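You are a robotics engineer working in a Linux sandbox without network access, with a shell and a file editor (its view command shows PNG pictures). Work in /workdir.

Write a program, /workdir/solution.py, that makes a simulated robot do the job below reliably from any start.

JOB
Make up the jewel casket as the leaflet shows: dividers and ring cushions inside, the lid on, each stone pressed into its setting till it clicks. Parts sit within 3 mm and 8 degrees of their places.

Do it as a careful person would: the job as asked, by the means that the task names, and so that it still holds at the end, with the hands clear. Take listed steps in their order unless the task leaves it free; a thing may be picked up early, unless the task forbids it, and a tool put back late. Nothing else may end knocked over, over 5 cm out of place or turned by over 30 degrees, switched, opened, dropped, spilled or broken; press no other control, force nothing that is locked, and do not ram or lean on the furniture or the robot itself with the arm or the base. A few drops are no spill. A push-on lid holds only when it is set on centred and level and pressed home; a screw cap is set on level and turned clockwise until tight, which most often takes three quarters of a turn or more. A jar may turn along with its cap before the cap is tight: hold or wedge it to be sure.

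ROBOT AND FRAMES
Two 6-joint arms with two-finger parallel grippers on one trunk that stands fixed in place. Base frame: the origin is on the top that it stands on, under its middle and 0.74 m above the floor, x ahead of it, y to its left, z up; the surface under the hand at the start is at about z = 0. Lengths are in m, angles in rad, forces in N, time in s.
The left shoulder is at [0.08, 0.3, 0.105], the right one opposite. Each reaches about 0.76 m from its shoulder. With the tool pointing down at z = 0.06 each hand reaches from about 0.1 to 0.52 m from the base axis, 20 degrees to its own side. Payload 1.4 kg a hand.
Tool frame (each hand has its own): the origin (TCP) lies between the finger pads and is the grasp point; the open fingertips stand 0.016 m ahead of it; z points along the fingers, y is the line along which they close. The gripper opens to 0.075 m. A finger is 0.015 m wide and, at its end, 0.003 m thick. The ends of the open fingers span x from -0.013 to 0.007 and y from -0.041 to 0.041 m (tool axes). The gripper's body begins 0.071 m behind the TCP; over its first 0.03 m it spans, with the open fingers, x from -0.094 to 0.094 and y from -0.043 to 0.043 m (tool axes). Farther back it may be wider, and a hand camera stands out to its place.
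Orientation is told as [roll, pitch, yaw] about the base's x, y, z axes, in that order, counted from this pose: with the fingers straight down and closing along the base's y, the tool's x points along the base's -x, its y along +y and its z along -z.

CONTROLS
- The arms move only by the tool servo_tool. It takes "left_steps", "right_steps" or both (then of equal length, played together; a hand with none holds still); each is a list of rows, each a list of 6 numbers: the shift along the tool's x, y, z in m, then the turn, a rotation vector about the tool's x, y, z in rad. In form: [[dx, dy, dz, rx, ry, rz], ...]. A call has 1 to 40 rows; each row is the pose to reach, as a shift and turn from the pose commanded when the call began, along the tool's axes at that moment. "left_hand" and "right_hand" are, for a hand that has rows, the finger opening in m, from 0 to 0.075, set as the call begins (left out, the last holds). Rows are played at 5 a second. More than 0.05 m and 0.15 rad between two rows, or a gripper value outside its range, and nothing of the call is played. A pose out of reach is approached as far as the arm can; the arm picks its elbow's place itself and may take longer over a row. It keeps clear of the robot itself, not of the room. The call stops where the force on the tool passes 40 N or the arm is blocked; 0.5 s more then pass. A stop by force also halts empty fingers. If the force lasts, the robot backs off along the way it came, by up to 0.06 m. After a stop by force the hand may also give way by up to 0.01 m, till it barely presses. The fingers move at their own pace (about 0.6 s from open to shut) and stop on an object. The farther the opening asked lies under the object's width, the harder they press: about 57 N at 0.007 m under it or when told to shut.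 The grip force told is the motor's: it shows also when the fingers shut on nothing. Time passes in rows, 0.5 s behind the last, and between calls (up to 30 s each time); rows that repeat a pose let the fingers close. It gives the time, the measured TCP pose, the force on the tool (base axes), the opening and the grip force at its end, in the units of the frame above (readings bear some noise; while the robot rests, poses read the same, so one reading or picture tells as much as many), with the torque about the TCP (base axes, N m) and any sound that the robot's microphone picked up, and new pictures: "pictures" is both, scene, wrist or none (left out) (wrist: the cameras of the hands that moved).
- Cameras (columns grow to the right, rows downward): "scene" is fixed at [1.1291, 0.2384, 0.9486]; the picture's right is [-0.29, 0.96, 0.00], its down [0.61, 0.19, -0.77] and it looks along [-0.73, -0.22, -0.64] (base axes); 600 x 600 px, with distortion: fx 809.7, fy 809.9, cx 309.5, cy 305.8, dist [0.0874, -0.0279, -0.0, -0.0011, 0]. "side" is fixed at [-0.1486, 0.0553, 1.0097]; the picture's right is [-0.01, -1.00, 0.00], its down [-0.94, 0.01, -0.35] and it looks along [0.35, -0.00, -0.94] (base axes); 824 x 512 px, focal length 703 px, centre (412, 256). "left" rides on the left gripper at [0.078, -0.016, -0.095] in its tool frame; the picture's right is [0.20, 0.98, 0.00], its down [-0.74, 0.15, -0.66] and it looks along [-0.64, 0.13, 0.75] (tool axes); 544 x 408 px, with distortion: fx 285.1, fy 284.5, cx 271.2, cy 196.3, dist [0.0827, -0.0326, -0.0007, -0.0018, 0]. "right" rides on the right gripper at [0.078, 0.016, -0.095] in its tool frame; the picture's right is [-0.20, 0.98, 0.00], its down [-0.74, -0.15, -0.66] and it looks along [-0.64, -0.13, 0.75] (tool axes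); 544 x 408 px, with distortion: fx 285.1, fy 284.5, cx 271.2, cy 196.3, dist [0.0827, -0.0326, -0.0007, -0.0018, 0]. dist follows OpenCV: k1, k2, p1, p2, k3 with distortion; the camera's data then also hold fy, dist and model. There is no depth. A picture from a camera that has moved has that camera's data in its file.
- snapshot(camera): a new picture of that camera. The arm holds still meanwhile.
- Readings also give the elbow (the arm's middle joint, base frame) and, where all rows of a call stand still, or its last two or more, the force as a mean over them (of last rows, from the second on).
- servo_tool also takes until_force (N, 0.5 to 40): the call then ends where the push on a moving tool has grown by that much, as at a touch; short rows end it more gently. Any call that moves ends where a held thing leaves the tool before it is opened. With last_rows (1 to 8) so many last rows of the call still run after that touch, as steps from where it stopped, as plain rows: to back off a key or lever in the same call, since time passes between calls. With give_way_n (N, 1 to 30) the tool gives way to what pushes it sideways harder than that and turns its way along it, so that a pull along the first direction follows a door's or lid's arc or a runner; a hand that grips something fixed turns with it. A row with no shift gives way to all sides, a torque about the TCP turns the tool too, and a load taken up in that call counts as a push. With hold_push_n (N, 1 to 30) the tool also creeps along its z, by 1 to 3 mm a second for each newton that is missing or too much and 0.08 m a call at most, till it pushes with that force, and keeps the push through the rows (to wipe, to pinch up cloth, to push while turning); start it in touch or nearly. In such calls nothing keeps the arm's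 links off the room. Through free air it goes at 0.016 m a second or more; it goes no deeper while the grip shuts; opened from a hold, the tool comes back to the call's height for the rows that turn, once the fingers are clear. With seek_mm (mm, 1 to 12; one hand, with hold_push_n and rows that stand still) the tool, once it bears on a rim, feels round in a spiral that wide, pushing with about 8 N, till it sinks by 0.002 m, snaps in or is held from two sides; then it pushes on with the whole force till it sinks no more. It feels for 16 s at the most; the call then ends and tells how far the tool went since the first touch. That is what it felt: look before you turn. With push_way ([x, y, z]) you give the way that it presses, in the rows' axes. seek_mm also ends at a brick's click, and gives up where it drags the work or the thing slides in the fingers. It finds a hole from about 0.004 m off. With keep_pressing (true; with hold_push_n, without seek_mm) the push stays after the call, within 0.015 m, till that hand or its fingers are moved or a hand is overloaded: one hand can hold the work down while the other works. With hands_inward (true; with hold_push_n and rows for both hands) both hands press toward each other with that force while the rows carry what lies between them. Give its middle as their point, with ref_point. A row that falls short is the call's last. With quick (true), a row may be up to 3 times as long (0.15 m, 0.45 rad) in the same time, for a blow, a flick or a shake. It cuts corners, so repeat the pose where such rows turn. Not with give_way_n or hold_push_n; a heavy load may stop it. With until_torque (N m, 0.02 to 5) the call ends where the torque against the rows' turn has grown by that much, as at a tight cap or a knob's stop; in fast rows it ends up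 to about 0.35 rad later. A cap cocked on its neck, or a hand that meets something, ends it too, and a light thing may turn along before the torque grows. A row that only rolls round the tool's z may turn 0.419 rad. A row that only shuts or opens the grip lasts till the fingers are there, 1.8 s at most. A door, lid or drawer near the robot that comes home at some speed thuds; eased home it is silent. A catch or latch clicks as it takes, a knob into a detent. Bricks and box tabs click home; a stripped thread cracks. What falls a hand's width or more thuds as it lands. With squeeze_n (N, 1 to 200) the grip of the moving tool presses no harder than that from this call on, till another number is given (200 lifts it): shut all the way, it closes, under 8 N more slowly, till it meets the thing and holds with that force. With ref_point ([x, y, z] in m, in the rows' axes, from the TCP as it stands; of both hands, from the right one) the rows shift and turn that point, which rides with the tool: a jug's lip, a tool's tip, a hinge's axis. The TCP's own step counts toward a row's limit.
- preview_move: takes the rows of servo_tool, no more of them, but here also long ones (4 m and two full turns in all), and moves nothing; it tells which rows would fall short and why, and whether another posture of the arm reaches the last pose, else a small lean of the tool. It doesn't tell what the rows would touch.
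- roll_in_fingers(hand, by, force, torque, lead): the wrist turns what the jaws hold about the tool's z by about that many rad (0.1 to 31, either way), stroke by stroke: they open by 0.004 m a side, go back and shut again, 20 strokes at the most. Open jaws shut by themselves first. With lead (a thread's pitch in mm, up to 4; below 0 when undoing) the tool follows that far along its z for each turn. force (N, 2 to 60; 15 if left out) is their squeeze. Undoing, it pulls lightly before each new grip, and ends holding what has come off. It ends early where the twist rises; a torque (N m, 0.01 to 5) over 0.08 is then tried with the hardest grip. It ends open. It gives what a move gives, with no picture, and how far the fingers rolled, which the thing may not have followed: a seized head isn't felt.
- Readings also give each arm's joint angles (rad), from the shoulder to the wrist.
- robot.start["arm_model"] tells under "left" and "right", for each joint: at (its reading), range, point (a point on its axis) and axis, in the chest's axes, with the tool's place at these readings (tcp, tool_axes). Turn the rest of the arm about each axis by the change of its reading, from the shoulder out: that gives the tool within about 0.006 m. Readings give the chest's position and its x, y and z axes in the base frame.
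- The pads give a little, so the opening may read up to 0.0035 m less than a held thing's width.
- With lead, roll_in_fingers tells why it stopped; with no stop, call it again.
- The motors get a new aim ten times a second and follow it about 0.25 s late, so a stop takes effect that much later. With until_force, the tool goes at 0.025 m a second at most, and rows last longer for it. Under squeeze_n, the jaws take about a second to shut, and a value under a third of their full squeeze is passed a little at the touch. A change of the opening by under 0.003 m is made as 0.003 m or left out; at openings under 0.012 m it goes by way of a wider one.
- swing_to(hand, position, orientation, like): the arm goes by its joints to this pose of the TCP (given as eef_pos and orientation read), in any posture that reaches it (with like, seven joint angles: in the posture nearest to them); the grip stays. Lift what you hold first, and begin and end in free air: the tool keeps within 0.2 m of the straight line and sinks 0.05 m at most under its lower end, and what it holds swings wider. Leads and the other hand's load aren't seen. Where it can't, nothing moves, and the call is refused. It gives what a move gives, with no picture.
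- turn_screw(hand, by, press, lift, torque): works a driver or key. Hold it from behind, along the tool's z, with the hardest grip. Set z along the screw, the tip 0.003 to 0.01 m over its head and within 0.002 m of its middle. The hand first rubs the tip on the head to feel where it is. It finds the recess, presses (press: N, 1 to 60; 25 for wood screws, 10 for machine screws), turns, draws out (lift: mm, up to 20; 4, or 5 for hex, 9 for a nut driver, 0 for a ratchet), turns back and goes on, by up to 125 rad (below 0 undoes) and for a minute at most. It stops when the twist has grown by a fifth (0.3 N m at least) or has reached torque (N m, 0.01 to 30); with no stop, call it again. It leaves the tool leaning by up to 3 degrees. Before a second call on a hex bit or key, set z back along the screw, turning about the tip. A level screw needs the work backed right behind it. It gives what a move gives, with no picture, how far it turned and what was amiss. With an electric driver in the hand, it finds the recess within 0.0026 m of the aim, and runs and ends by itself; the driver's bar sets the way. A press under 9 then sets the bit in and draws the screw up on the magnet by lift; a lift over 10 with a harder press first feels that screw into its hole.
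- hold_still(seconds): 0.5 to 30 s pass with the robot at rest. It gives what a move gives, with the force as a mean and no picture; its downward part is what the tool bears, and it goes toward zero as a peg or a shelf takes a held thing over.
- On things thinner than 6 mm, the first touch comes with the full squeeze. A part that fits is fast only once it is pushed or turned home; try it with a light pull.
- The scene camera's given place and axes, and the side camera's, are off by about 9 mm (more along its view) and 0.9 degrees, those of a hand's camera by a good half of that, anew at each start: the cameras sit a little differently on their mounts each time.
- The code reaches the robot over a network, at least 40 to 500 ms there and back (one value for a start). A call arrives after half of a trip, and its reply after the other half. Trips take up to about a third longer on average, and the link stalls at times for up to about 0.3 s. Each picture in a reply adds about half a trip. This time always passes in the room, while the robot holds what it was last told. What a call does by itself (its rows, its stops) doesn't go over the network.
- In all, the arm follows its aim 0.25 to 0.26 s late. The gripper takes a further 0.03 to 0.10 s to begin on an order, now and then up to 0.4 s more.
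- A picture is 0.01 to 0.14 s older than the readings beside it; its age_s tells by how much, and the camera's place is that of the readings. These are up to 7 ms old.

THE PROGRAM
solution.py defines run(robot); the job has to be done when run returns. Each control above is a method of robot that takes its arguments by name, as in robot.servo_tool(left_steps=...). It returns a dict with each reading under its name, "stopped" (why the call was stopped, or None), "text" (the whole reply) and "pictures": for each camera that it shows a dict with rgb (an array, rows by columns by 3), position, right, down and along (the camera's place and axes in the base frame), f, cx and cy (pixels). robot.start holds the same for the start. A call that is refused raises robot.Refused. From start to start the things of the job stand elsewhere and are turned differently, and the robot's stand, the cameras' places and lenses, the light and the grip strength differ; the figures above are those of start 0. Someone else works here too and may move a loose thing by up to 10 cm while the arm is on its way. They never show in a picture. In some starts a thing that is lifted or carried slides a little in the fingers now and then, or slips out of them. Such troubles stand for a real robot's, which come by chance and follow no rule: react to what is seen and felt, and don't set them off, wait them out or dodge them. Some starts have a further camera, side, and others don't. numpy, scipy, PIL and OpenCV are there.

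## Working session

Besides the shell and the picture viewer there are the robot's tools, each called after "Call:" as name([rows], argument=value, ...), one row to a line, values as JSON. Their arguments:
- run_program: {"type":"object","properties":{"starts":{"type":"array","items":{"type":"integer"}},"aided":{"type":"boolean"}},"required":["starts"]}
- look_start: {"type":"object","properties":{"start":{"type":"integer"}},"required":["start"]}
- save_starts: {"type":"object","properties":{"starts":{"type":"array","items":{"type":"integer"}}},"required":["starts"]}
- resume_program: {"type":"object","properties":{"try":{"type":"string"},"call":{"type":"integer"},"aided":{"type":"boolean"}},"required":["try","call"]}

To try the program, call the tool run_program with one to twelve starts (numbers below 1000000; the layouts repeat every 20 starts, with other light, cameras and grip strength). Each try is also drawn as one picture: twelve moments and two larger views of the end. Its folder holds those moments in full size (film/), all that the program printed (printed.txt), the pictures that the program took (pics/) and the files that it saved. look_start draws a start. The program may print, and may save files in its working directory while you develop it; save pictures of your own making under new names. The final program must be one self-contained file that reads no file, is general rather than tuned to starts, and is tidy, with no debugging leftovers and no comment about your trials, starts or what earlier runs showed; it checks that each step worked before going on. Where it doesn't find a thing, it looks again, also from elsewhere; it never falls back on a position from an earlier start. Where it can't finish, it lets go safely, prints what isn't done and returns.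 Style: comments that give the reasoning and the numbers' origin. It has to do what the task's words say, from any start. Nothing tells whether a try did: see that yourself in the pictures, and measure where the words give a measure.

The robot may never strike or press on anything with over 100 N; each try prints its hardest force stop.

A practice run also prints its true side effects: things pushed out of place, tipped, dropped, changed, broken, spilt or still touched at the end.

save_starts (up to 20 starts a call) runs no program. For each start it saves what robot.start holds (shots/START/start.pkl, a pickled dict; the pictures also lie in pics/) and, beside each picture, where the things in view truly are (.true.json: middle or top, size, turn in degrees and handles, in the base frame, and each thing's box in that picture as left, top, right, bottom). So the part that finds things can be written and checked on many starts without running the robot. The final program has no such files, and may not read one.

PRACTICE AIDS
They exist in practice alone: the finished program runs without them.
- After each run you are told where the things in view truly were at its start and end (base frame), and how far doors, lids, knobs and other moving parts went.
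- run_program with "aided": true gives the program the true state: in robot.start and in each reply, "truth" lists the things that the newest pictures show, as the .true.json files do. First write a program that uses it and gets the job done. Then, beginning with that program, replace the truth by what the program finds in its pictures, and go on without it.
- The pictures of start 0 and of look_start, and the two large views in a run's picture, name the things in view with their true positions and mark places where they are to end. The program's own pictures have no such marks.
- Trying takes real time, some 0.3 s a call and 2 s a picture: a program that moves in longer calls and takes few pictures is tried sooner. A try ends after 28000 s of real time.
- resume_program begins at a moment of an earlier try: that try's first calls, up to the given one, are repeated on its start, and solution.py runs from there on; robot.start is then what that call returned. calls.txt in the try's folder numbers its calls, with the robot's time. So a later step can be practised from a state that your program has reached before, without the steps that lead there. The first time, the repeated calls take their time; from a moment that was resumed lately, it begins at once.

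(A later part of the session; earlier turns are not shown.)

```bash
cd /workdir; cat src/80_job*
```

```text
# ---------------------------------------------------------------- the job

ATTEMPTS = 12  # for each part; finding a dropped one again can take several
WEDGED = 0.5 * MM  # a top that is felt this much too high is not yet down
ALL_ROUND = [np.r_[way, 0] for radius in (1.2, 2.5) for way in oval(radius, radius, 8)[[0, 4, 2, 6, 1, 5, 3, 7]] * MM]


class Job:
    """Fits the parts one by one. Each is taken, brought to its seat, put in and checked."""

    def __init__(self, robot):
        self.bench = Bench(robot)
        self.planner = Planner(self.bench)
        self.last = None  # the part that was last worked on
        self.source = None  # the tool's pose when it was taken
        self.shunned = []

    def make_up(self):
        self.bench.survey()
        for kind in KIT:
            while self.bench.free_seats(kind):
                self._fit_one(kind)

    def _fit_one(self, kind):
        self.shunned, failures, stops = [], 0, 0
        while failures < ATTEMPTS and stops < ATTEMPTS:
            try:
                if failures:
                    self.free_hands()
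                arm, part, direct = self._take(kind)
                if direct and self._bring_home(arm, part):
                    print(f'{kind.name}: fitted')
                    return
                stops += 1
                self._set_down(arm, part)
            except Trouble as trouble:
                print(f'{kind.name}: {trouble}')
                failures += 1
        raise Trouble(f'the {kind.name} could not be fitted')

    # ------------------------------------------------------------ taking a part

    def _next_part(self, kind):
        near = np.zeros(3) if self.last is None else self.last.middle
        if self.bench.missing(kind):
            self.bench.search(kind, near)
        return min(self.bench.loose(kind), key=lambda part: part.doubts + length(part.middle - near))

    def _take(self, kind):
        """Looks at a part from the side and then from over the grip, until the grip that is best
        for what the views show is the one that the hand is over. Then takes it. If two views leave
        it unsure which way up the part lies, a third comes from yet another side."""
        bench, views, eyes, sightings = self.bench, [], [], 0
        part = self.last = self._next_part(kind)
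        note('take', None, None, kind=kind.name, at=part.middle * 1e3)  #D
        prospects = self.planner.prospects(part)
        arm = min(bench.arms, key=lambda arm: length(arm.foot - part.middle))
        for _ in range(9):
            pick = self.planner.pick(part, prospects, shunned=self.shunned)
            settled, planned = sightings > (1 if part.sure else 3), []
            if pick:
                arm, over = pick.arm, raised(pick.tool, HOVER)
                note('  pick', arm, over, score=round(pick.score, 2), lean=round(pick.lean / DEG), gap=pick.gap * 1e3, part=part)  #D
                if settled and self._is_over(pick):
                    self.shunned.append(pick)
                    return arm, part, self._grasp(pick, part) and pick.direct
                planned = [apply(over, arm.mount[:3, 3])]
            if pick and (settled or sightings % 2):
                self.shunned.append(pick)
                bench.go(arm, over, gap=pick.gap)
                if self._is_over(pick):
                    self.shunned.pop()
            else:
                bench.go(arm, self.planner.side_view(arm, part, eyes + planned), gap=WIDE_OPEN)
            view = bench.look(arm)
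            eyes.append(view.eye)
            if part not in bench.parts:
                raise Trouble('it is no longer where it was')
            # Views from one place share their errors, so only the newest of them counts.
            views = [old for old in views[-3:] if length(old.eye - view.eye) > 0.03] + [view]
            sightings += 1
            if not bench.locate(part, views):
                views = [view] if bench.locate(part, [view]) else []
                sightings = len(views)
        part.doubts += 1
        raise Trouble('no sure grip was found')

    @staticmethod
    def _is_over(pick):
        """Whether the hand is near enough for its calibration to hold all the way to the grip."""
        arm, over = pick.arm, raised(pick.tool, HOVER)
        return (length(over[:3, 3] - arm.tool[:3, 3]) < 12 * MM
                and angle_between(over, arm.tool) < 25 * DEG and abs(arm.gap - pick.gap) < 2.5 * MM)

    def _grasp(self, pick, part):
        """Closes the fingers on a part and lifts it. Gives whether it lies flat between them."""
        arm = pick.arm
        tolerance = np.array([1.5, 3, 1] if part.kind in STONES else [2.5, 4, 1.5]) * MM
        for height in (11, 7, 7, 7):  # the arm may overshoot, and can only go down exactly
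            arm.move(raised(pick.tool, height * MM), stride=0.01)
            left = arm.lower(pick.tool)
            if left > 3 * MM:
                raise Trouble('the fingers came down on something')
            goal = apply(raised(pick.tool, max(left, 0)), (0, 0, 0))  # so little short will do
            if (np.abs(apply(inverse(arm.tool), goal)) < tolerance).all():
                break
        if left > MM:
            arm.ease()
        arm.set_gap(0, squeeze_n=part.kind.squeeze)
        note('  closed', arm, pick.tool, gap=round(arm.gap * 1e3, 1), width=pick.width * 1e3)  #D
        if not 0.4 * pick.width < arm.gap < pick.width + 3 * MM:
            found = 'something wider' if arm.gap > pick.width else 'nothing'
            arm.set_gap(pick.gap, squeeze_n=200)
            raise Trouble(f'the fingers closed on {found}')
        # Closing centres the part between the pads; along them, it stays where it lay.
        offset = to_twist(inverse(arm.tool) @ pick.tool) * (1, 0, 1, 0, 1, 0)
        arm.load, arm.load_gap = part, arm.gap
        part.hold = from_twist(offset) @ inverse(pick.tool) @ part.place
        self.source = arm.tool
        self._check_hold(arm, part)  #D
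        arm.move(raised(arm.tool, 20 * MM), stride=0.006)
        return arm.gap < pick.width + 0.5 * MM

    def _check_hold(self, arm, part):
        """Looks, and compares the part in the fingers with how it was taken."""
        view = self.bench.look(arm)
        seen = part.in_hand(self.bench.alone(part, view), arm.tool)
        note('  hold', None, None, part=part, slid=None if seen is None else np.r_[(apply(seen, part.kind.middle) - apply(part.hold, part.kind.middle)) * 1e3, to_twist(seen @ inverse(part.hold))[3:] / DEG], gap=round(arm.gap * 1e3, 1))  #D
        if seen is not None and part.kind is LID:
            part.hold = seen

    def _let_go(self, arm):
        """Opens the fingers a little, and rises."""
        arm.ease()
        part = arm.unload()
        arm.set_gap(max(arm.gap + RELEASE + 4 * MM * (part.kind is CUSHION), 0.013), squeeze_n=200)
        arm.move(raised(arm.tool, HOVER), stride=0.008)

    def _set_down(self, arm, part):
        """Sets a part on a free place of the mat, to be taken anew; failing that, where it was."""
        for _ in range(3):
            tool = self.planner.stop(arm, part)
            on_mat = tool is not None
            tool = tool if on_mat else self.source
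            note('set down', arm, tool, tilt=round(tilt_of(tool @ part.hold) / DEG), on_mat=on_mat)  #D
            self.bench.go(arm, raised(tool, HOVER))
            self._check_hold(arm, part)
            others = [thing for other in self.bench.parts if other is not part for thing in other.obstacles()]
            if clearance(tool @ part.hold, part.kind.corners, others) > 2 * MM:
                break
        if on_mat:
            tool = raised(tool, MAT_TOP - apply(tool @ part.hold, part.kind.corners)[:, 2].min())
        arm.move(raised(tool, 9 * MM), stride=0.01)
        arm.lower(raised(tool, -MM))
        self._let_go(arm)
        if on_mat and tilt_of(part.place) < 40 * DEG:
            part.place = level(part.place, MAT_TOP)
        self.shunned = []
        self.bench.look(arm)

    def free_hands(self):
        """After trouble: gets rid of what is held without dropping it, and rises."""
        for arm in sorted(self.bench.arms, key=lambda arm: arm.load is None):
            arm.ease()
            if arm.load is not None:
                arm.rise()
                self._set_down(arm, arm.load)
            if arm.gap < 0.013:
                arm.set_gap(0.013, squeeze_n=200)
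            arm.rise()

    # ------------------------------------------------------------ putting a part in

    def _bring_home(self, arm, part):
        """Puts the held part into a seat, unless it needs another grip. Gives whether it did.
        A divider is tried more often, since it stands poorly outside its clips."""
        for _ in range(5 if part.kind in DIVIDERS else 2):
            put = self.planner.put(arm, part)
            if put is None:
                break
            try:
                self._put_in(arm, part, put)
                return True
            except Trouble as trouble:
                if arm.load is None:
                    raise
                print(f'{part.kind.name}: {trouble}')
                arm.ease()
                arm.rise()
        return False

    def _put_in(self, arm, part, put):
        kind, bench = part.kind, self.bench

        def tool_at(height, along=0.0, pitch=0.0):
            """The tool's pose with the part this far from its seat, by the newest view."""
            return (bench.seat_pose(kind, put.seat) @ put.turn
                    @ pose((along, 0, height), (0, pitch, 0)) @ inverse(part.hold))

        note('put', arm, put.tool, seat=put.seat)  #D
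        drop = release_height(kind, part.hold)
        start = kind.lead + drop
        bench.go(arm, tool_at(start + 0.025))
        self._check_hold(arm, part)
        arm.move(tool_at(start + 9 * MM), stride=0.008)
        self._check_hold(arm, part)
        if kind in DIVIDERS:
            self._slot_divider(arm, part, tool_at)
        elif kind is CUSHION:
            if arm.lower(tool_at(drop), ALL_ROUND) > 3 * MM:
                raise Trouble('it does not go in between the dividers')
        elif kind is LID:
            if arm.lower(tool_at(0), ALL_ROUND) > 2 * MM:
                raise Trouble('it does not go into the rim')
            for force in (6, 12, 12, 6):
                arm.creep(tool_at(0), force)
        else:
            arm.heard = ''
            arm.lower(tool_at(1.5 * MM))  # the mouth of the setting holds it 1.8 mm over its seat
            self._press_till_click(arm, tool_at(0), 23)
        note('  in', arm, tool_at(0))  #D
        self._let_go(arm)
        self._confirm(arm, part, put)

    def _slot_divider(self, arm, part, tool_at):
        """The divider is only 1 mm shorter than the casket, and the rim has no chamfer. So one end
        dips in first and is pushed to its wall; then the other end is sure to clear the rim.
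        Further down, the ends find their slots between the ribs, again one after the other.
        Heights are counted from the seat: the rim is 30 mm over it, and the ribs 21.7 mm."""
        dip = 3.5 * MM / part.kind.size[0]
        end = max((1, -1), key=lambda end: arm.reach(tool_at(33 * MM, 0, end * dip)[None])[1][0])
        across = tool_at(0)[:3, 1]
        feel = [across * shift * MM for shift in (1.2, -1.2, 2.4, -2.4)]
        left = arm.lower(tool_at(29.5 * MM, -2.5 * MM * end, end * dip))
        if left > 1.5 * MM:
            raise Trouble('it does not clear the rim')
        for along, height in ((0, 29.5), (2, 29), (3.5, 28.7), (3.5, 28.4)):
            arm.creep(tool_at(height * MM + min(left, 0), along * MM * end, end * dip))
            note('      wall', arm, tool_at(29 * MM, 0, end * dip))  #D
        arm.lower(tool_at(27.5 * MM, 2 * MM * end, end * dip))  # lest that end rise over the rim
        if arm.lower(tool_at(25.5 * MM, 2 * MM * end, end * dip / 4)) > 1.5 * MM:
            raise Trouble('it does not clear the rim')
        # With that end at its wall, the divider is half a millimetre off the middle.
        shift = (inverse(tool_at(0) @ part.hold) @ arm.tool @ part.hold)[0, 3] - 0.5 * MM * end
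        part.hold = part.hold @ pose((-shift, 0, 0))
        arm.ease()
        self.bench.look(arm)
        for _ in range(2):  # the wall may have dragged it off the line of its slots
            arm.creep(tool_at(25 * MM, 0, end * dip / 4))
        for height, pitch, push in ((20.5, end * dip * 0.6, 1), (16, 0, 1), (0, 0, 3)):
            if arm.lower(tool_at(height * MM, 0, pitch), feel, push) > 2 * MM:
                raise Trouble('it does not go into its slots')

    @staticmethod
    def _press_till_click(arm, goal, most):
        """Presses harder and harder, in steps of 5 N. The robot itself stops at 40 N."""
        for force in range(3, most + 1, 5):
            if not arm.clicked:
                arm.creep(goal, force, RUBBING_LAG if force < 5 else MOST_LAG)
                note('      press', arm, goal, force=force, heard=arm.heard)  #D
        if not arm.clicked: note('  no click', arm, goal)  #D

    # ------------------------------------------------------------ checking a part

    def _confirm(self, arm, part, put):
        """Counts a part as fitted once touch, sight or sound shows it in its seat."""
        seat = self.bench.seat_pose(part.kind, put.seat) @ put.turn
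        if part.kind is LID:
            self._confirm_lid(arm, part, seat)
        elif part.kind in STONES:
            self._confirm_stone(arm, part, put.seat)
        else:
            self._confirm_inset(arm, part, seat)
        part.seat = put.seat

    def _confirm_inset(self, arm, part, seat):
        """A divider or a cushion is home when its top is felt at the right height. One that has
        wedged on its way down is pushed, and felt anew."""
        for force in (10, 18, 25, 0):
            part.place = seat
            excess = self._press_top(arm, part, force)
            if excess < WEDGED:
                break
        if not -4 * MM < excess < 1.5 * MM:
            raise Trouble(f'its top is {excess / MM:.0f} mm off')
        part.place = seat

    def _confirm_lid(self, arm, part, seat):
        if not part.locate([self.bench.look(arm)], [box(seat, 1, 1, -1, 0)]):
            raise Trouble('it is not to be seen on the casket')
        note('  lid', None, None, off=to_twist(inverse(seat) @ part.place) * np.r_[[1e3] * 3, [1 / DEG] * 3])  #D
        if length(part.place[:3, 3] - seat[:3, 3]) > 2.5 * MM or angle_between(part.place, seat) > 2 * DEG:
            raise Trouble('it does not sit in the rim')
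        self.bench.lid = part

    def _confirm_stone(self, arm, part, seat):
        """If the fingertips met the bezel first, the stone has not clicked yet, or has popped out
        again. It is then pressed on its top. If it lies at its full depth and stays silent under
        the hardest push, pulling at it would only lift the lid."""
        bench = self.bench
        for presses in range(3):
            part.seat, part.place = seat, bench.seat_pose(part.kind, seat)
            blob = part.blob_in(bench.alone(part, bench.look(arm)))
            note('  done', None, None, part=part, miss=blob and round(blob.miss(part.middle) * 1e3, 1))  #D
            if blob and arm.clicked:
                return
            # A finger that hides some of the patch shifts its middle.
            if not blob or blob.miss(part.middle) > (3 + 6 * (1 - blob.whole)) * MM:
                break
            if presses < 2:
                part.seat = None
                excess = self._press_top(arm, part, 33)
            elif excess < -0.5 * MM:
                print(f'{part.kind.name}: no click was heard, but it sits at its full depth')
                return
        part.seat = None
        raise Trouble('it has not clicked into its setting')

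    def _press_top(self, arm, part, force):
        """Feels for a part's top with the fingertips and, if need be, presses it with up to some
        force. Gives how much higher than due the top was; the arm's flex makes that read 1 to
        2 mm low."""
        gap = 0.016 if part.kind is CUSHION else 0.0
        tool = self.planner.touch(arm, part, gap)
        arm.move(raised(tool, HOVER), stride=0.01, gap=gap)
        self.bench.look(arm)
        arm.move(raised(tool, 9 * MM), stride=0.01)
        arm.lower(raised(tool, -5 * MM), push=3)
        excess = arm.tool[2, 3] - tool[2, 3]
        note('  touch', arm, tool, across=round(abs(tool[:3, 1] @ part.place[:3, 0]), 2), excess=round(excess * 1e3, 1))  #D
        if part.kind in STONES:
            self._press_till_click(arm, tool, force)
        elif excess >= WEDGED:
            for share in (0.4, 0.7, 1, 1):
                arm.creep(tool, share * force)
                note('      push', arm, tool, force=share * force)  #D
        arm.ease()
        arm.move(raised(arm.tool, HOVER), stride=0.01)
        return excess

    def undone(self):
        return [f'{len(self.bench.free_seats(kind))} x {kind.name}'
                for kind in KIT if self.bench.free_seats(kind)]


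def run(robot):
    job = Job(robot)
    try:
        job.make_up()
    except (Trouble, robot.Refused) as trouble:
        print(f'Stopped, because {trouble}. Not fitted: {", ".join(job.undone())}.')
    try:
        job.free_hands()
        for arm in job.bench.arms:
            job.bench.park(arm)
    except (Trouble, robot.Refused) as trouble:
        print(f'The hands could not withdraw fully, because {trouble}.')
```

```bash
cd /workdir; cat src/60_bench.py
```

```text
# ---------------------------------------------------------------- the bench

TABLE_CELLS = np.array(list(itertools.product(np.arange(-0.28, 0.29, 0.02),
                                              np.arange(-0.54, 0.55, 0.02), [MAT_TOP])))


class Bench:
    """What is known of the bench and the things on it, and the looking that keeps it known."""

    def __init__(self, robot):
        self.arms = [Arm(robot, 'right'), Arm(robot, 'left')]
        self.casket = np.eye(4)  # it has about 1 mm of play in its frame
        self.lid = None  # the part, once it is on the casket
        self.leaflet = None
        self.parts = []
        self.glimpses = []  # what looked like a part, but was too far off or not wholly in view
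        self.clips = []

    def loose(self, kind):
        return [part for part in self.parts if part.kind is kind and part.seat is None]

    def free_seats(self, kind):
        taken = [part.seat for part in self.parts if part.kind is kind]
        return [seat for seat in range(len(kind.seats)) if seat not in taken]

    def seat_pose(self, kind, seat):
        return (self.lid.place if kind in STONES else self.casket) @ kind.seats[seat]

    def missing(self, kind):
        return sum(part.doubts < 1 for part in self.loose(kind)) < len(self.free_seats(kind))

    # ------------------------------------------------------------ what is in the way

    def furniture(self):
        """The tall things. Until the leaflet is located, it counts as wide and near."""
        things = [box(self.arms[0].calibration.base, radius, None, 0, top)  # the robot's mast
                  for radius, top in ((50, 45), (40, 95), (22, 1000))]
        for arm in self.arms:
            things += [box(pose(arm.foot), 40, None, 0, 60), box(pose(arm.foot), 55, None, 60, 160)]
        place, half = (flat(0.135, 0), 300) if self.leaflet is None else (self.leaflet, 215)
        easel = place @ pose(turn=(0, LEAFLET_LEAN, 0)) @ pose((0.1, 0, 0))
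        workbench = flat(0, 0.78)  # stands on the table, 0.27 m beyond the end of the mat
        return things + [box(easel, 102, half, -100, LEAFLET_LENGTH / MM),
                         box(workbench, 600, 200, 0, 165)]

    def floors(self):
        """The level tops that a part may rest on."""
        inside = (box(self.lid.place, 68, 46.65, -28, 8.5) if self.lid
                  else box(self.casket, 42, 64, 12, 16))
        return [TABLE_BOX, MAT_BOX, inside] + FRAME_BARS

    def walls(self):
        return four_walls(self.casket, 47, 69, 5, 46)

    def obstacles(self, but=None):
        """All that stands still, but for one part."""
        parts = [part for part in self.parts if part is not but and part.hold is None]
        return (self.furniture() + self.floors() + self.walls() + self.clips
                + [obstacle for part in parts for obstacle in part.obstacles()])

    # ------------------------------------------------------------ moving the arms about

    def park(self, arm):
        """Brings an arm out to its own side, clear of the other one and of the workbench."""
        outward = 1 if arm.side == 'left' else -1
        aside = np.clip(0.5 - abs(arm.foot[1]), 0, 0.1) if arm.placed else 0.05
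        place = tool_pose(arm.foot + (FREE_RADIUS, outward * aside, 0.16), outward * aside * 6)
        if length(arm.tool[:3, 3] - place[:3, 3]) > 0.03:
            arm.swing(arm.posture(place), self.furniture() if self.leaflet is not None else [])

    def make_way(self, arm):
        for other in self.arms:
            if other is not arm:
                self.park(other)

    def go(self, arm, target, **options):
        self.make_way(arm)
        arm.travel(target, self.furniture(), **options)

    # ------------------------------------------------------------ looking

    def look(self, arm):
        """Takes a picture and learns all that it can tell."""
        view = arm.picture()
        clear = view
        if arm.load is not None:
            arm.load.place = arm.tool @ arm.load.hold
            clear = view.without([arm.load.corners], 8)
        self._track(arm, clear)
        view.camera = clear.camera
        if arm.load is not None:
            arm.load.place = arm.tool @ arm.load.hold
        self._follow_casket(clear)
        self._follow_parts(clear)
        return view

    def alone(self, part, view):
        """The view without the part's twins, whose patches of colour might merge with its own."""
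        return view.without([other.corners for other in self.parts
                             if other.kind is part.kind and other is not part], 2)

    def locate(self, part, views):
        neighbours = self.walls() + self.clips + [
            obstacle for other in self.parts if other is not part for obstacle in other.obstacles(0)]
        return part.locate([self.alone(part, view) for view in views], self.floors(), neighbours)

    def _track(self, arm, view):
        """Corrects the arm's calibration by the outlines of the mat and the frame. Two thirds of
        them usually match; if fewer do, the calibration may be worse than it believes."""
        untouched = all(part.seat is None and part.hold is None for part in self.parts)
        marks = [MAT, FRAME] + ([OPENING] + RIBS if untouched else [])
        ahead = carry_twist(pose(-apply(arm.tool, (0, 0, 0.05))))[:3]

        def fit_within(doubt):
            pixels = np.sqrt(np.linalg.eigvalsh(ahead @ doubt @ ahead.T).max()) * view.focal[0] / 0.2
            reaches = [reach for reach in (20, 14, 10) if reach < 5 * pixels] + [6, 4, 3, 2, 2]
            return Fit([view], marks, np.eye(4), doubt, reaches, hidden_on_bench)

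        fit = fit_within(arm.calibration.doubt(arm.angles))
        if fit.share < 0.6:
            wider = fit_within(arm.calibration.doubt(arm.angles) * 30)
            note('    wider', None, None, share=round(fit.share, 2), wider=round(wider.share, 2))  #D
            if wider.share > fit.share + 0.2:
                fit = wider
                arm.calibration.covariance *= 30
        before = arm.tool  #D
        if fit.count > 30 and fit.share > 0.3:
            arm.calibration.correct(arm.angles, fit)
            view.camera = arm.tool @ arm.mount
        note('    track', arm, before, n=fit.count, share=round(fit.share, 2))  #D

    def _follow_casket(self, view):
        """Fits the casket, or the lid on it, to this very view. What is left of the calibration's
        error then shifts hand and target alike."""
        covariance = spread((MM, MM, 0.4 * MM), np.array([0.15, 0.15, 0.6]) * DEG)
        fitted = [part for part in self.parts if part.seat is not None]
        if length(view.eye) > 0.3:
            return
        if self.lid:
            stones = [part.corners for part in fitted if part.kind in STONES]
            guess = level(self.lid.place, LID.seats[0][2, 3])
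            fit = Fit([view.without(stones, 2)], BEZELS, guess, covariance, (5, 3, 2, 2))
        else:
            fit = Fit([view], [OPENING] + RIBS, level(self.casket, 0), covariance, (5, 3, 2, 2),
                      hidden_on_bench)
        note('    casket', None, None, lid=bool(self.lid), n=fit.count, share=round(fit.share, 2), at=to_twist(fit.place) * np.r_[[1e3] * 3, [1 / DEG] * 3])  #D
        if fit.count < 40 or fit.share < 0.35:
            return
        if self.lid:
            self.lid.place = fit.place
        else:
            self.casket = fit.place
        for part in fitted:
            if part is not self.lid and (part.kind in STONES) == bool(self.lid):
                part.place = self.seat_pose(part.kind, part.seat)

    def _follow_parts(self, view):
        """Keeps the list of loose parts true, since someone may move them."""
        floors, screens = self.floors(), self.walls() + self.furniture()
        for part in [part for part in self.parts if part.seat is None and part.hold is None]:
            if part.follow(view, floors) or part.follow(self.alone(part, view), floors):
                part.misses = 0
            elif part.share_in_sight(view, self.obstacles(part)) > 0.8:
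                part.misses += 2 if length(part.middle - view.eye) < 0.22 else 1
                if part.misses >= 2:
                    note('    lost', None, None, kind=part.kind.name, at=part.middle * 1e3)  #D
                    self.parts.remove(part)
        spotted = [part for kind in [CUSHION] + STONES if self.free_seats(kind)
                   for part in spot_lumps(view, kind, floors)]
        if any(self.missing(kind) for kind in DIVIDERS):
            spotted += spot_dividers(view)
        if self.missing(LID):
            spotted += spot_lid(view)
        for part in spotted:
            if self._known(part, view) or any(screen.hides(part.middle, view.eye, 3 * MM)
                                              for screen in screens):
                continue
            if part.whole and part.confirm(view, floors):
                note('    new', None, None, kind=part.kind.name, at=part.middle * 1e3)  #D
                self._add(part)
            elif self._unexplained(part):
                note('    glimpse', None, None, kind=part.kind.name, at=part.middle * 1e3)  #D
                self.glimpses.append(part)

    def _unexplained(self, glimpse):
        return self.missing(glimpse.kind) and all(
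            obstacle.distance(glimpse.middle) > 12 * MM
            for part in self.parts for obstacle in part.obstacles())

    def _known(self, part, view):
        """Whether what was spotted is a known part, or a mere reflection or shadow on one."""
        ray = unit(part.middle - view.eye)
        for other in self.parts:
            beside = length(np.cross(other.middle - view.eye, ray))
            if other.kind is part.kind and beside < min(other.kind.radius, 0.02) + 5 * MM:
                return True
            if (isinstance(part, Lump) and other.kind is not LID
                    and other.obstacles()[0].hides(part.middle, view.eye)):
                return True
        return False

    def _add(self, part):
        part.doubts = 0.0 if self.missing(part.kind) else 0.9  # one too many, unless one was moved
        self.parts.append(part)
        if part.kind in DIVIDERS:  # it stands in two clips, which stay behind
            self.clips += [box(part.place @ flat(end * (part.kind.size[0] - 10 * MM), 0), 7, 8.5, 0, 8)
                           for end in (-1, 1)]

    # ------------------------------------------------------------ searching

    def _place(self, arm, view):
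        """If a view shows the whole casket, the arm works in the bench frame from then on.
        Gives whether it does, and else where a part of the casket was glimpsed."""
        place, share = spot_casket(view, (0.3, 0))
        fit = Fit([view], [OPENING, FRAME], place, spread(0.01, 0.08), (14, 10, 7, 5, 3),
                  hidden_on_bench)
        if share > 0.6 and fit.share > 0.5:
            middle = apply(fit.place, UP * 0.03)
            arm.calibration.base = inverse(flat(*middle[:2], 0, yaw_of(fit.place)))
            arm.placed = True
            view.camera = arm.tool @ arm.mount
            self._track(arm, view)
            arm.balance_colours(view)
        return arm.placed, [place[:3, 3]] if share > 0.15 else []

    def _find_casket(self, arm):
        """Looks for the casket, at first in the base frame."""
        # Both arms have to reach it, so it stands near the middle line, about 0.3 m ahead.
        guesses = ([apply(inverse(other.calibration.base), (0, 0, 0))
                    for other in self.arms if other.placed]
                   + [np.array([0.29, y, 0]) for y in (-0.07, 0.08, -0.22, 0.22)])
        for _ in range(9):
            angles = arm.aim_at(guesses.pop(0), 0.17) if guesses else None
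            if angles is None:
                continue
            arm.swing(angles, [], gap=WIDE_OPEN)
            view = arm.picture()
            placed, hints = self._place(arm, view)
            if placed:
                return view
            guesses = hints + guesses
        raise Trouble(f'the {arm.side} camera did not find the casket')

    def _chances(self, view, points=TABLE_CELLS, size=15 * MM):
        """For each point, the chance that a view finds a part of this half length there. It has to
        show it whole. Up to 0.27 m away, nine in ten are recognised; at 0.37 m, hardly any."""
        around = points + np.c_[oval(size, size, 6), np.zeros(6)][:, None]
        shown = view.shows(view.project(around), 10).all(0)
        for screen in [CASKET_BOX] + self.furniture():
            shown[shown] = ~screen.hides(points[shown], view.eye, 8 * MM)
        return shown * np.clip(9 * (0.37 - length(points - view.eye)), 0, 0.9)

    def _stands(self):
        """Postures all over the bench to look from, each with its arm and the view it would give."""
        furniture = self.furniture()
        for arm in self.arms:
            blank, hand = arm.blank_view(), arm.hand()
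            for x, y, roll in itertools.product((-0.2, -0.13, -0.06, 0.02, 0.1),
                                                np.arange(-0.4, 0.41, 0.1), (-1.3, 0, 1.3)):
                aim = np.array([x, y, 0])
                angles = arm.aim_at(aim, 0.16, roll) if 0.13 < length(aim - arm.foot) < 0.46 else None
                if angles is not None and clearance(arm.calibration.tool(angles), hand, furniture) > 0.02:
                    view = copy.copy(blank)
                    view.camera = arm.calibration.tool(angles) @ arm.mount
                    yield arm, angles, view

    def _roam(self, weights):
        """Moves one hand at a time to where it shows a glimpsed part, or else the most of what is
        still unseen, and yields its arm. The weights tell how much each cell of the table matters."""
        stands, arm = list(self._stands()), None
        chances = [self._chances(view) for _, _, view in stands]
        weights = weights * np.all([thing.distance(TABLE_CELLS) > 0 for thing in self.furniture()], 0)
        while stands:
            gains = np.array(chances) @ weights / weights.sum()
            self.glimpses = [part for part in self.glimpses if self._unexplained(part)]
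            if self.glimpses:
                part = self.glimpses.pop()
                gains += [self._chances(view, part.middle[None], part.kind.size[0])[0] * 5
                          for _, _, view in stands]
            best = np.argmax(gains * [1.5 if other is arm else 1 for other, _, _ in stands])
            arm, angles, _ = stands.pop(best)
            weights = weights * (1 - chances.pop(best))
            self.make_way(arm)
            arm.swing(angles, self.furniture(), gap=WIDE_OPEN)
            yield arm

    def survey(self):
        """Locates the casket, the leaflet and, as far as possible, every part."""
        views = []
        for arm in self.arms:
            views.append(self._find_casket(arm))
            self.park(arm)
        stops = self._roam(0.05 + (np.abs(TABLE_CELLS[:, :2]) < (0.2, 0.4)).all(1))
        for arm in itertools.islice(stops, 8):
            views.append(arm.picture())
            self._track(arm, views[-1])
        self.leaflet = spot_leaflet(views)
        for view in views:
            self._follow_parts(view)
        for _ in range(14):
            if any(self.missing(kind) for kind in KIT):
                self.look(next(stops))

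    def search(self, kind, near):
        """Looks for a part that is not where it was, from there outward. With others of its kind
        at hand, the search is only to learn whether it lies in their way, and ends sooner."""
        stops = self._roam(1 / (0.1 + length(TABLE_CELLS - near)) ** 3)
        for _ in range(5 if self.loose(kind) else 24):
            if self.missing(kind):
                self.look(next(stops))
        if not self.loose(kind):
            raise Trouble(f'no {kind.name} is to be seen')
```

```bash
cd /workdir; cat src/50_parts.py
```

```text
# ---------------------------------------------------------------- the parts of the kit
# A part's own frame has its origin in the middle of its foot, and x along its length.

BEZEL_TOP, KNOB_TOP = 11.8, 29.8  # mm over the lid's foot

# The tool's pose in the part's frame, the width between the pads, whether the part has to be set
# down and taken anew before it can go in, and how much worse it is than the ideal grip.
Grip = collections.namedtuple('Grip', 'pose width rough fault')


def grip(point, depth, width, azimuth=0, lean=0, roll=0, rough=False, fault=0.0):
    """A grip whose fingertips reach some depth past a point (mm and degrees). Leaning turns the
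    hand about the line along which it closes, so the pads still lie flat; rolling does not."""
    turned = (pose(np.multiply(point, MM), UP * azimuth * DEG) @ pose(turn=(0, lean * DEG, 0))
              @ pose(turn=(roll * DEG, 0, 0)))
    return Grip(turned @ tool_pose(UP * (FINGERTIP - depth * MM)), width * MM, rough or roll != 0,
                fault + abs(lean) / 60 + abs(roll) / 30 + 0.3 * rough)


def stone_grips(corners, turns):
    """Upright, the tips end 5.7 mm over the stone's foot: on its girdle, yet above the setting.
    From the side or from below they only have to get past its middle. Only a grip across the
    flats is exact; the others serve to get a stone out of a tight place or on to its foot."""
    grips = []
    for azimuth in range(0, 360 // turns, 15):
        width = round(np.ptp(apply(flat(0, 0, 0, -azimuth * DEG), corners)[:, 1]) / MM)
        square = azimuth % 90 == 0
        for lean in range(-180, 180, 6 if square else 18):
            above = abs(lean) < 45
            rolls = (6, 12) if above else (12, 22) if lean % 18 == 0 else ()  # more would slide off the dome
            grips += [grip((0, 0, 7), depth, width, azimuth, lean, roll, azimuth != 0,
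                           0.1 * (not above and depth < 2) + 0.3 * (not square))
                      for depth in ([max(1.3 - abs(lean) / 10, 0.4)] if above else [1.3, 3.5])
                      for roll in [0] + [side * roll for roll in rolls for side in (-1, 1) if square]]
    return grips


def cushion_grips():
    """End to end, by the upper half: the fingers then stay above the dividers."""
    return [grip((0, 0, 11), 0, across, azimuth, lean, roll, azimuth == 0)
            for azimuth, across in ((90, 39), (0, 36)) for lean in range(-180, 180, 6)
            for roll in (0, -10, 10, -20, 20, -30, 30)]


def divider_grips(ideal):
    """Deep, so that the divider does not pivot, and beside its middle, where the other one
    crosses. The ideal place is given along the tool's x, which points toward the camera."""
    return [grip((x, 0, 22), 14, 3, lean=lean, fault=abs(x - ideal) / 60)
            for x in (-22, -12, 12, 22) for lean in range(-24, 25, 6)]


def knob_grips():
    return [grip((0, 0, 22), 4.5, 21, azimuth, lean)
            for azimuth in range(0, 180, 15) for lean in range(-18, 19, 6)]


class Kind:
    """A kind of part. Its seats are (x, y, z, yaw) in mm and degrees, in the frame of the casket or
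    of the lid. It looks the same after 1 / turns of a full turn. The last stretch of its way in,
    the lead, has to be straight down. Tilted by one of the rests, it can lie on a level top."""

    def __init__(self, name, corners, seats, turns, grips, lead, rests=(0,), marks=None,
                 squeeze=200):
        self.name, self.corners, self.grips = name, corners, grips
        self.marks, self.squeeze = marks, squeeze
        self.seats = [flat(x * MM, y * MM, z * MM, yaw * DEG) for x, y, z, yaw in seats]
        self.turns = flat(0, 0, 0, np.arange(turns) * 2 * np.pi / turns)
        self.lead, self.rests = lead * MM, np.array(rests) * DEG
        self.size = corners.max(0)  # half length, half width and height
        self.middle = UP * self.size[2] / 2
        self.radius = np.median(length(corners - self.middle))
        self.round = turns > 4


def divider(name, half, seats, ideal):
    corners = block(-half, half, -1.5, 1.5, 0, 22)
    return Kind(name, corners, seats, 2, divider_grips(ideal), 33, marks=[Solid(corners, 'divider')])


def stone(name, corners, settings, turns, rests=(0, 90, 135), top=BEZEL_TOP):
    """A seated stone's foot lies 2.8 mm under the top of its bezel."""
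    return Kind(name, corners, [(x, y, top - 2.8, 0) for x, y in settings], turns,
                stone_grips(corners, turns), 6, rests)


def bezel(shape, middle, top=BEZEL_TOP):
    return Solid(stack((shape + middle, top - 3.3), (shape + middle, top)), 'gold')


CORNER_SETTINGS = list(itertools.product((-50, 50), (-29, 29)))
OVAL_SETTINGS, SQUARE_SETTINGS = [(0, -30), (0, 30)], [(-36, 0), (36, 0)]
BEZELS = ([bezel(oval(8.6, 8.6), middle) for middle in CORNER_SETTINGS]
          + [bezel(oval(12.56, 8.6), middle) for middle in OVAL_SETTINGS]
          + [bezel(cut_square(8.63, 2.4), middle) for middle in SQUARE_SETTINGS]
          + [bezel(oval(9.5, 9.5), (0, 0), KNOB_TOP)])

LONG_DIVIDER = divider('long divider', 63.5, [(0, 0, 16, 90)], -12)
SHORT_DIVIDER = divider('short divider', 41.5, [(0, -22, 16, 0), (0, 22, 16, 0)], 12)
CUSHION = Kind('cushion', rounded_block(19.2, 17.55, 19.6, 4.1),
               [(-20.2, 0, 16, 90), (20.2, 0, 16, 90)], 2, cushion_grips(), 22, (0, 90, 180),
               squeeze=20)  # narrows the foam by 4 mm, which eases it between the dividers
LID = Kind('lid', np.vstack([block(-68, 68, -46.65, 46.65, 0, 8.5), BEZELS[-1].corners]),
           [(0, 0, 40, 90)], 2, knob_grips(), 10, marks=BEZELS)
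TURQUOISE = stone('turquoise', cabochon(6.85, 6.85), CORNER_SETTINGS, 48)
CARNELIAN = stone('carnelian', cabochon(11, 6.9), OVAL_SETTINGS, 2)
LAPIS = stone('lapis', stack((cut_square(7.08, 1.85), 0), (cut_square(7.08, 1.85), 8.8),
                             (cut_square(3.1, 0.8), 14)), SQUARE_SETTINGS, 4, (0, 90, 135, 180))
AMETHYST = stone('amethyst', cabochon(7.95, 7.95), [(0, 0)], 48, top=KNOB_TOP)
DIVIDERS = [LONG_DIVIDER, SHORT_DIVIDER]
STONES = [TURQUOISE, CARNELIAN, LAPIS, AMETHYST]
KIT = DIVIDERS + [CUSHION, LID] + STONES  # in the leaflet's order


def turned_spread(frame, shift, turn):
    """A covariance given along the tool's axes, for the axes of a pose in the tool frame."""
    turning = np.kron(np.eye(2), frame[:3, :3])
    return turning.T @ spread(shift, turn) @ turning


class Part:
    """One part, and where it is believed to be."""

    def __init__(self, kind, place, whole=True):
        self.kind, self.place = kind, place
        self.whole = whole  # whether all of it was in view when it was spotted
        self.hold = None  # its pose in the tool frame, while a hand has it
        self.seat = None  # its number among the kind's seats, once it is fitted
        self.misses = 0  # the views in a row that should have shown it and did not
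        self.seen_from = np.inf  # the distance of the view that placed it
        self.sure = True  # which way up it lies
        self.doubts = 0.0  # whether it is real: 1 for each time that it could not be taken

    @property
    def middle(self):
        return apply(self.place, self.kind.middle)

    @property
    def corners(self):
        return apply(self.place, self.kind.corners)

    def obstacles(self, doubt=2):
        """Loose parts count as 2 mm larger, since some have only been seen from afar."""
        a, b, height = self.kind.size / MM + (doubt if self.seat is None else 0.5)
        if self.kind is LID:
            return [box(self.place, a, b, 0, BEZEL_TOP), box(self.place, 11, None, 0, KNOB_TOP)]
        return [box(self.place, a, None if self.kind.round else b, 0, height)]

    def share_in_sight(self, view, obstacles):
        """How much of it a view has to show, if it is still there."""
        points = self.middle + (self.corners - self.middle)[::1 + len(self.kind.corners) // 20] * 0.8
        shown = view.shows(view.project(points), 8) & (length(points - view.eye) < 0.3)
        for obstacle in obstacles:
            if shown.any() and obstacle.top > self.middle[2]:
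                shown &= ~obstacle.hides(points, view.eye)
        return shown.mean()


class Panel(Part):
    """The lid or a divider: flat parts, which are found by the edges of their marks."""

    def _fit(self, views, guess, covariance, reaches):
        fit = Fit(views, self.kind.marks, guess, covariance, reaches, slack=0.4 * MM)
        fit.place = pose(fit.shifts[-1]) @ fit.place  # as the last view has it
        return fit

    def _upright_fit(self, views, height, reaches):
        return self._fit(views, level(self.place, height),
                         spread((4 * MM, 4 * MM, 0.3 * MM), np.array([0.2, 0.2, 4]) * DEG), reaches)

    def locate(self, views, floors, neighbours=(), reaches=(8, 5, 3, 2, 2)):
        """Fits its pose to some views, as standing on a floor unless they clearly say otherwise.
        Gives whether it was found."""
        height = min((floor.top for floor in floors), key=lambda top: abs(top - self.place[2, 3]))
        fit = self._upright_fit(views, height, reaches)
        if fit.quality < 0.55:
            free = self._fit(views, self.place, spread(4 * MM, 5 * DEG), reaches)
            fit = free if free.quality > fit.quality + 0.15 else fit
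        if len(views) > 1: note('    locate', None, None, kind=self.kind.name, tilt=round(tilt_of(fit.place) / DEG, 1), n=fit.count, share=round(fit.share, 2), q=round(fit.quality, 2))  #D
        if fit.count > 25 and fit.share > 0.45:
            self.place = fit.place
            return True
        return False

    def follow(self, view, floors):
        """Whether a view shows it. Only views about as near as the best so far move it."""
        distance, before = length(self.middle - view.eye), self.place
        if distance > 0.33 or not self.locate([view], floors):
            return False
        if distance > 1.2 * self.seen_from:
            self.place = before
        self.seen_from = min(self.seen_from, distance)
        return True

    def confirm(self, view, floors):
        """Whether what was spotted in a view is truly such a part."""
        self.seen_from = length(self.middle - view.eye)
        return self.locate([view], floors, reaches=(14, 10, 7, 5, 3, 2, 2))

    def in_hand(self, view, tool):
        """Its pose in the tool frame as a view shows it, or None. The pads fix all but the
        slide and the pivot between them; the lid's round knob can also spin and tip."""
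        turn = (3, 5, 3) if self.kind is LID else (0.3, 3, 0.15)
        covariance = turned_spread(self.hold, np.array([2, 0.3, 2]) * MM, np.array(turn) * DEG)
        fit = self._fit([view], tool @ self.hold, covariance, (12, 8, 5, 3, 2, 2))
        note('    in hand', None, None, n=fit.count, share=round(fit.share, 2), q=round(fit.quality, 2))  #D
        return inverse(tool) @ fit.place if fit.count > 20 and fit.share > 0.4 else None


class Lump(Part):
    """A stone or a cushion, found by its colour. It may lie any way up."""

    def blob_in(self, view):
        size = self.kind.radius / length(self.middle - view.eye)
        blobs = [blob for blob in find_blobs(view, self.kind.name)
                 if blob.miss(self.middle) < self.kind.size[0] + 5 * MM
                 and (blob.vivid or 0.7 < blob.radius / size < 1.3)]
        return min(blobs, key=lambda blob: blob.miss(self.middle), default=None)

    def follow(self, view, floors):
        """Whether a view shows it. Only steep views about as near as the best so far move it."""
        blob, distance = self.blob_in(view), length(self.middle - view.eye)
        if (blob and blob.whole > 0.8 and blob.ray[2] < -0.7 and distance < 1.2 * self.seen_from
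                and blob.radius * distance < 1.35 * self.kind.radius):  # else two have merged
            self.place = pose(blob.at_height(self.middle[2]) - self.middle) @ self.place
            self.seen_from = min(self.seen_from, distance)
        return blob is not None

    confirm = follow

    def _guesses(self, middles, tilts):
        """Poses with these middles and tilts, tipped every way over each of its sides."""
        spins = [0] if self.kind.round else range(0, 360 // len(self.kind.turns), 90)
        return [pose(middle, UP * azimuth * DEG) @ pose(turn=(0, tilt, 0))
                @ pose(-self.kind.middle, UP * spin * DEG)
                for middle in middles for tilt in tilts for spin in spins
                for azimuth in (range(0, 360, 45) if 0 < tilt < np.pi else [0, 30, 60])]

    def _unlikeliness(self, places, floors, neighbours):
        """What poses cost beyond their fit. Any pose but the upright one is charged 12, about what
        it gains on the outlines by having more freedom. A pose is charged 45 more if it would fall:
        it has to lie at rest on the floor under its middle, or else lean on something."""
        kind = self.kind
        skin = apply(places, np.vstack([kind.corners * (scale, scale, 1) for scale in (1, 0.5, 0)]))
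        lowest, tilts = skin[..., 2].min(1), tilt_of(places)
        below = apply(places, kind.middle) * (1, 1, 0) + np.outer(lowest, UP)
        borne = np.any([(np.abs(floor.top - lowest) < 2 * MM) & (floor.distance(below) < 2 * MM)
                        for floor in floors], 0)
        resting = borne & (np.abs(tilts[:, None] - kind.rests).min(1) < 5 * DEG)
        gaps = np.min([np.where(thing.top > lowest + 3 * MM, thing.distance(skin).min(1), np.inf)
                       for thing in floors + neighbours
                       if thing.distance(self.middle) < 3 * kind.radius or thing is floors[0]], 0)
        possible = (resting | (gaps < 2.5 * MM) & (tilts > 5 * DEG)) & (gaps > -4 * MM)
        return 12 * (tilts > DEG) + 45 * ~possible + 20 * (kind is CUSHION) * (tilts > 60 * DEG)

    def _bare_foot(self, place, blob):
        """Whether the foot, in this pose, faces the eye and is evenly shaded there, as a flat face
        is. An outline hardly tells the top from the foot."""
        if unit(place[:3, 3] - blob.eye) @ place[:3, 2] < 0.35:
            return False
        rings = np.vstack([oval(*self.kind.size[:2] * scale, 12) for scale in (0.2, 0.45, 0.7)])
        shades = blob.view.sample(blob.view.project(apply(place, np.c_[rings, np.zeros(36)]))[None])
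        return shades.sum(2).std() < 0.08 * shades.sum(2).mean()

    def locate(self, views, floors, neighbours):
        """Fits its pose to some close views, starting from every way it might lie. Gives whether
        it was found; it is sure if no pose with another side up fits nearly as well."""
        kind, blobs = self.kind, [self.blob_in(view) for view in views]
        if blobs[-1] is None:
            return False
        middle = crossing([blob for blob in blobs if blob], self.middle)
        blobs = [blob.before(floors, middle) for blob in blobs if blob]
        if blobs[-1].whole < 0.25:
            return False
        blobs = [blob for blob in blobs if blob.whole >= 0.25]
        heights = np.unique([floor.top for floor in floors if floor.distance(middle) < 4 * kind.radius]
                            + [0])
        middles = [middle] if len(blobs) > 1 else [blobs[0].at_height(height + kind.middle[2])
                                                   for height in heights]
        fits = [fit_blobs(kind.corners, blobs, self._guesses(middles, tilts), spread(5 * MM, turn), heights)
                for tilts, turn in ((kind.rests, (0.002, 0.002, 0.5)), (np.array([30, 140]) * DEG, 0.4))]
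        places, costs = (np.concatenate(column) for column in zip(*fits))
        costs += self._unlikeliness(places, floors, neighbours)
        costs -= [15 * sum(self._bare_foot(place, blob) for blob in blobs) for place in places]
        place = places[costs.argmin()]
        rival = costs[places[:, :3, 2] @ place[:3, 2] < np.cos(25 * DEG)].min()
        note('    locate', None, None, kind=self.kind.name, planes=[len(b.normals) for b in blobs], cost=round(costs.min()), margin=round(rival - costs.min()), tilt=round(tilt_of(place) / DEG))  #D
        if costs.min() > 3 * sum(len(blob.normals) for blob in blobs) + 20:
            return False
        if kind.round and tilt_of(place) > 5 * DEG:  # lets its y, where the pads go, lie level
            place = place @ flat(0, 0, 0, np.arctan2(place[2, 1], place[2, 0]))
        self.place, self.sure = place, rival > costs.min() + 15
        return True

    def in_hand(self, view, tool):
        """Its pose in the tool frame as a view shows it, or None."""
        blob = self.blob_in(view)
        if blob is None or len(blob.normals) < 5:
            return None
        turn = (12, 8, 6) if self.kind is CUSHION else (1, 3, 1)
        covariance = turned_spread(inverse(tool), np.array([1.5, 0.2, 1]) * MM, np.array(turn) * DEG)
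        places, costs = fit_blobs(self.kind.corners, [blob], [tool @ self.hold], covariance)
        note('    in hand', None, None, planes=len(blob.normals), cost=round(costs[0]))  #D
        return inverse(tool) @ places[0]


# ---------------------------------------------------------------- spotting parts in a view

def spot_lumps(view, kind, floors):
    """A part for each plump patch that has the kind's colour, and its size if it rests on a floor."""
    for blob in find_blobs(view, kind.name):
        if not blob.vivid or blob.whole < 0.6 or blob.fill < 0.75 or blob.ray[2] > -0.3:
            continue
        found = []
        for floor in floors:
            middle = blob.at_height(floor.top + kind.middle[2])
            radius = blob.radius * length(middle - view.eye)
            if (floor.distance(middle - kind.middle) < kind.size[1]
                    and all(other.distance(middle) > 0 and not other.hides(middle, view.eye)
                            for other in floors)):
                found.append((abs(np.log(radius / kind.radius)), middle))
        error, middle = min(found, key=lambda entry: entry[0], default=(np.inf, None))
        if error < 0.3 and length(middle - view.eye) < 0.4:
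            view.spot = blob, error  #D
            yield Lump(kind, pose(middle - kind.middle))


def spot_dividers(view):
    """A part for each long, narrow piece of wood on the mat."""
    step = 1.5 * MM
    colours, valid, points = view.plan(MAT_TOP + 11 * MM, (0, 0), MAT_HALF + 0.02, step)
    behind = view.eye + (points - view.eye) * (view.eye[2] - MAT_TOP) / (view.eye[2] - points[..., 2:])
    wood = (valid & (redness(colours) > 0.15) & (blueness(colours) < -0.15)
            & (np.abs(behind[..., :2]) < MAT_HALF - 3 * MM).all(-1)
            & ~FRAME_BOX.hides(behind, view.eye, 3 * MM) & ~CASKET_BOX.hides(behind, view.eye, 3 * MM))
    count, labels = cv2.connectedComponents(wood.astype(np.uint8))
    cut_off = labels[cv2.dilate((~valid).astype(np.uint8), np.ones((3, 3))) > 0]
    for label in np.flatnonzero(np.bincount(labels.ravel())[1:] > 80) + 1:
        cells = points[labels == label]
        axis = np.linalg.eigh(np.cov(cells.T))[1][:, -1]
        along, across = (cells - cells.mean(0)) @ axis, (cells - cells.mean(0)) @ np.cross(UP, axis)
        # Seen aslant, a divider's height adds to its length.
        ray = cells.mean(0) - view.eye
        half = (np.ptp(along) - abs(ray @ axis / ray[2]) * 18 * MM) / 2
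        middle = cells.mean(0) + axis * (along.max() + along.min()) / 2
        for kind in DIVIDERS:
            least = 12 * MM if label in cut_off else kind.size[0] - 8 * MM
            if least < half < kind.size[0] + 8 * MM and across.std() < min(15 * MM, along.std() / 2):
                yield Panel(kind, flat(*middle[:2], MAT_TOP, np.arctan2(axis[1], axis[0])),
                            label not in cut_off)


def spot_lid(view):
    """A part for the place where gold lies most like the lid's bezels."""
    step = 2.5 * MM
    colours, valid, points = view.plan(MAT_TOP + 7 * MM, view.eye, (0.3, 0.3), step)
    gold = np.clip((-blueness(colours) - 0.2 - np.abs(redness(colours) - 0.1)) / 0.2, 0, 1)

    def pattern(yaw):
        x, y = turned_grid(0.085, step, yaw)
        rings = np.any([np.hypot(x / MM - u, y / MM - v) < 9
                        for u, v in CORNER_SETTINGS + OVAL_SETTINGS + SQUARE_SETTINGS], 0)
        plate = (np.abs(x) < 62 * MM) & (np.abs(y) < 41 * MM) & (np.hypot(x, y) > 20 * MM) & ~rings
        return (rings / rings.sum() - plate / plate.sum()).astype(np.float32)

    score, cell, yaw = best_pattern_match(gold, valid, pattern, np.arange(0, 180, 5) * DEG)
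    if score > 0.15:
        yield Panel(LID, flat(*points[cell][:2], MAT_TOP - 4 * MM, yaw))
```

```bash
cd /workdir; ls runs/035_start212/pics | tail -90 | tr '\n' ' '; echo; wc -l runs/035_start212/calls.txt; grep -n "snapshot" runs/035_start212/calls.txt | tail -40 | cut -c1-150
```

```text
626_right.json 626_right.png 631_right.json 631_right.png 653_right.json 653_right.png 656_right.json 656_right.png 671_right.json 671_right.png 676_right.json 676_right.png 681_right.json 681_right.png 697_right.json 697_right.png 700_right.json 700_right.png 716_right.json 716_right.png 724_left.json 724_left.png 731_right.json 731_right.png 744_right.json 744_right.png 747_right.json 747_right.png 763_right.json 763_right.png 768_right.json 768_right.png 774_right.json 774_right.png 779_right.json 779_right.png 784_right.json 784_right.png 801_right.json 801_right.png 804_right.json 804_right.png 821_right.json 821_right.png 826_right.json 826_right.png 832_right.json 832_right.png 846_right.json 846_right.png 849_right.json 849_right.png 864_right.json 864_right.png 870_right.json 870_right.png 876_right.json 876_right.png 891_right.json 891_right.png 894_right.json 894_right.png 910_right.json 910_right.png 915_right.json 915_right.png 921_right.json 921_right.png 935_right.json 935_right.png 938_right.json 938_right.png 956_right.json 956_right.png 965_left.json 965_left.png 969_left.json 969_left.png 977_right.json 977_right.png 983_right.json 983_right.png 987_right.json 987_right.png 993_right.json 993_right.png 996_right.json 996_right.png 999_right.json 999_right.png 
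1062 runs/035_start212/calls.txt
831:831 1278.1 s snapshot
847:847 1297.1 s snapshot
852:852 1310.9 s snapshot
857:857 1322.2 s snapshot
871:871 1345.3 s snapshot
874:874 1348.5 s snapshot
892:892 1370.0 s snapshot
900:900 1389.0 s snapshot
904:904 1395.1 s snapshot
912:912 1413.9 s snapshot
918:918 1423.8 s snapshot
922:922 1433.5 s snapshot
928:928 1442.8 s snapshot
931:931 1448.7 s snapshot
934:934 1454.0 s snapshot
937:937 1459.7 s snapshot
941:941 1470.8 s snapshot
947:947 1479.6 s snapshot
952:952 1495.7 s snapshot
959:959 1511.7 s snapshot
962:962 1517.6 s snapshot
967:967 1533.9 s snapshot
974:974 1549.9 s snapshot
977:977 1555.7 s snapshot
982:982 1571.5 s snapshot
989:989 1587.8 s snapshot
992:992 1593.9 s snapshot
997:997 1610.7 s snapshot
1004:1004 1627.3 s snapshot
1007:1007 1633.4 s snapshot
1012:1012 1650.0 s snapshot
1020:1020 1667.2 s snapshot
1023:1023 1673.1 s snapshot
1028:1028 1689.2 s snapshot
1035:1035 1705.0 s snapshot
1038:1038 1711.0 s snapshot
1043:1043 1727.2 s snapshot
1050:1050 1743.2 s snapshot
1053:1053 1749.0 s snapshot
1058:1058 1765.0 s snapshot
```

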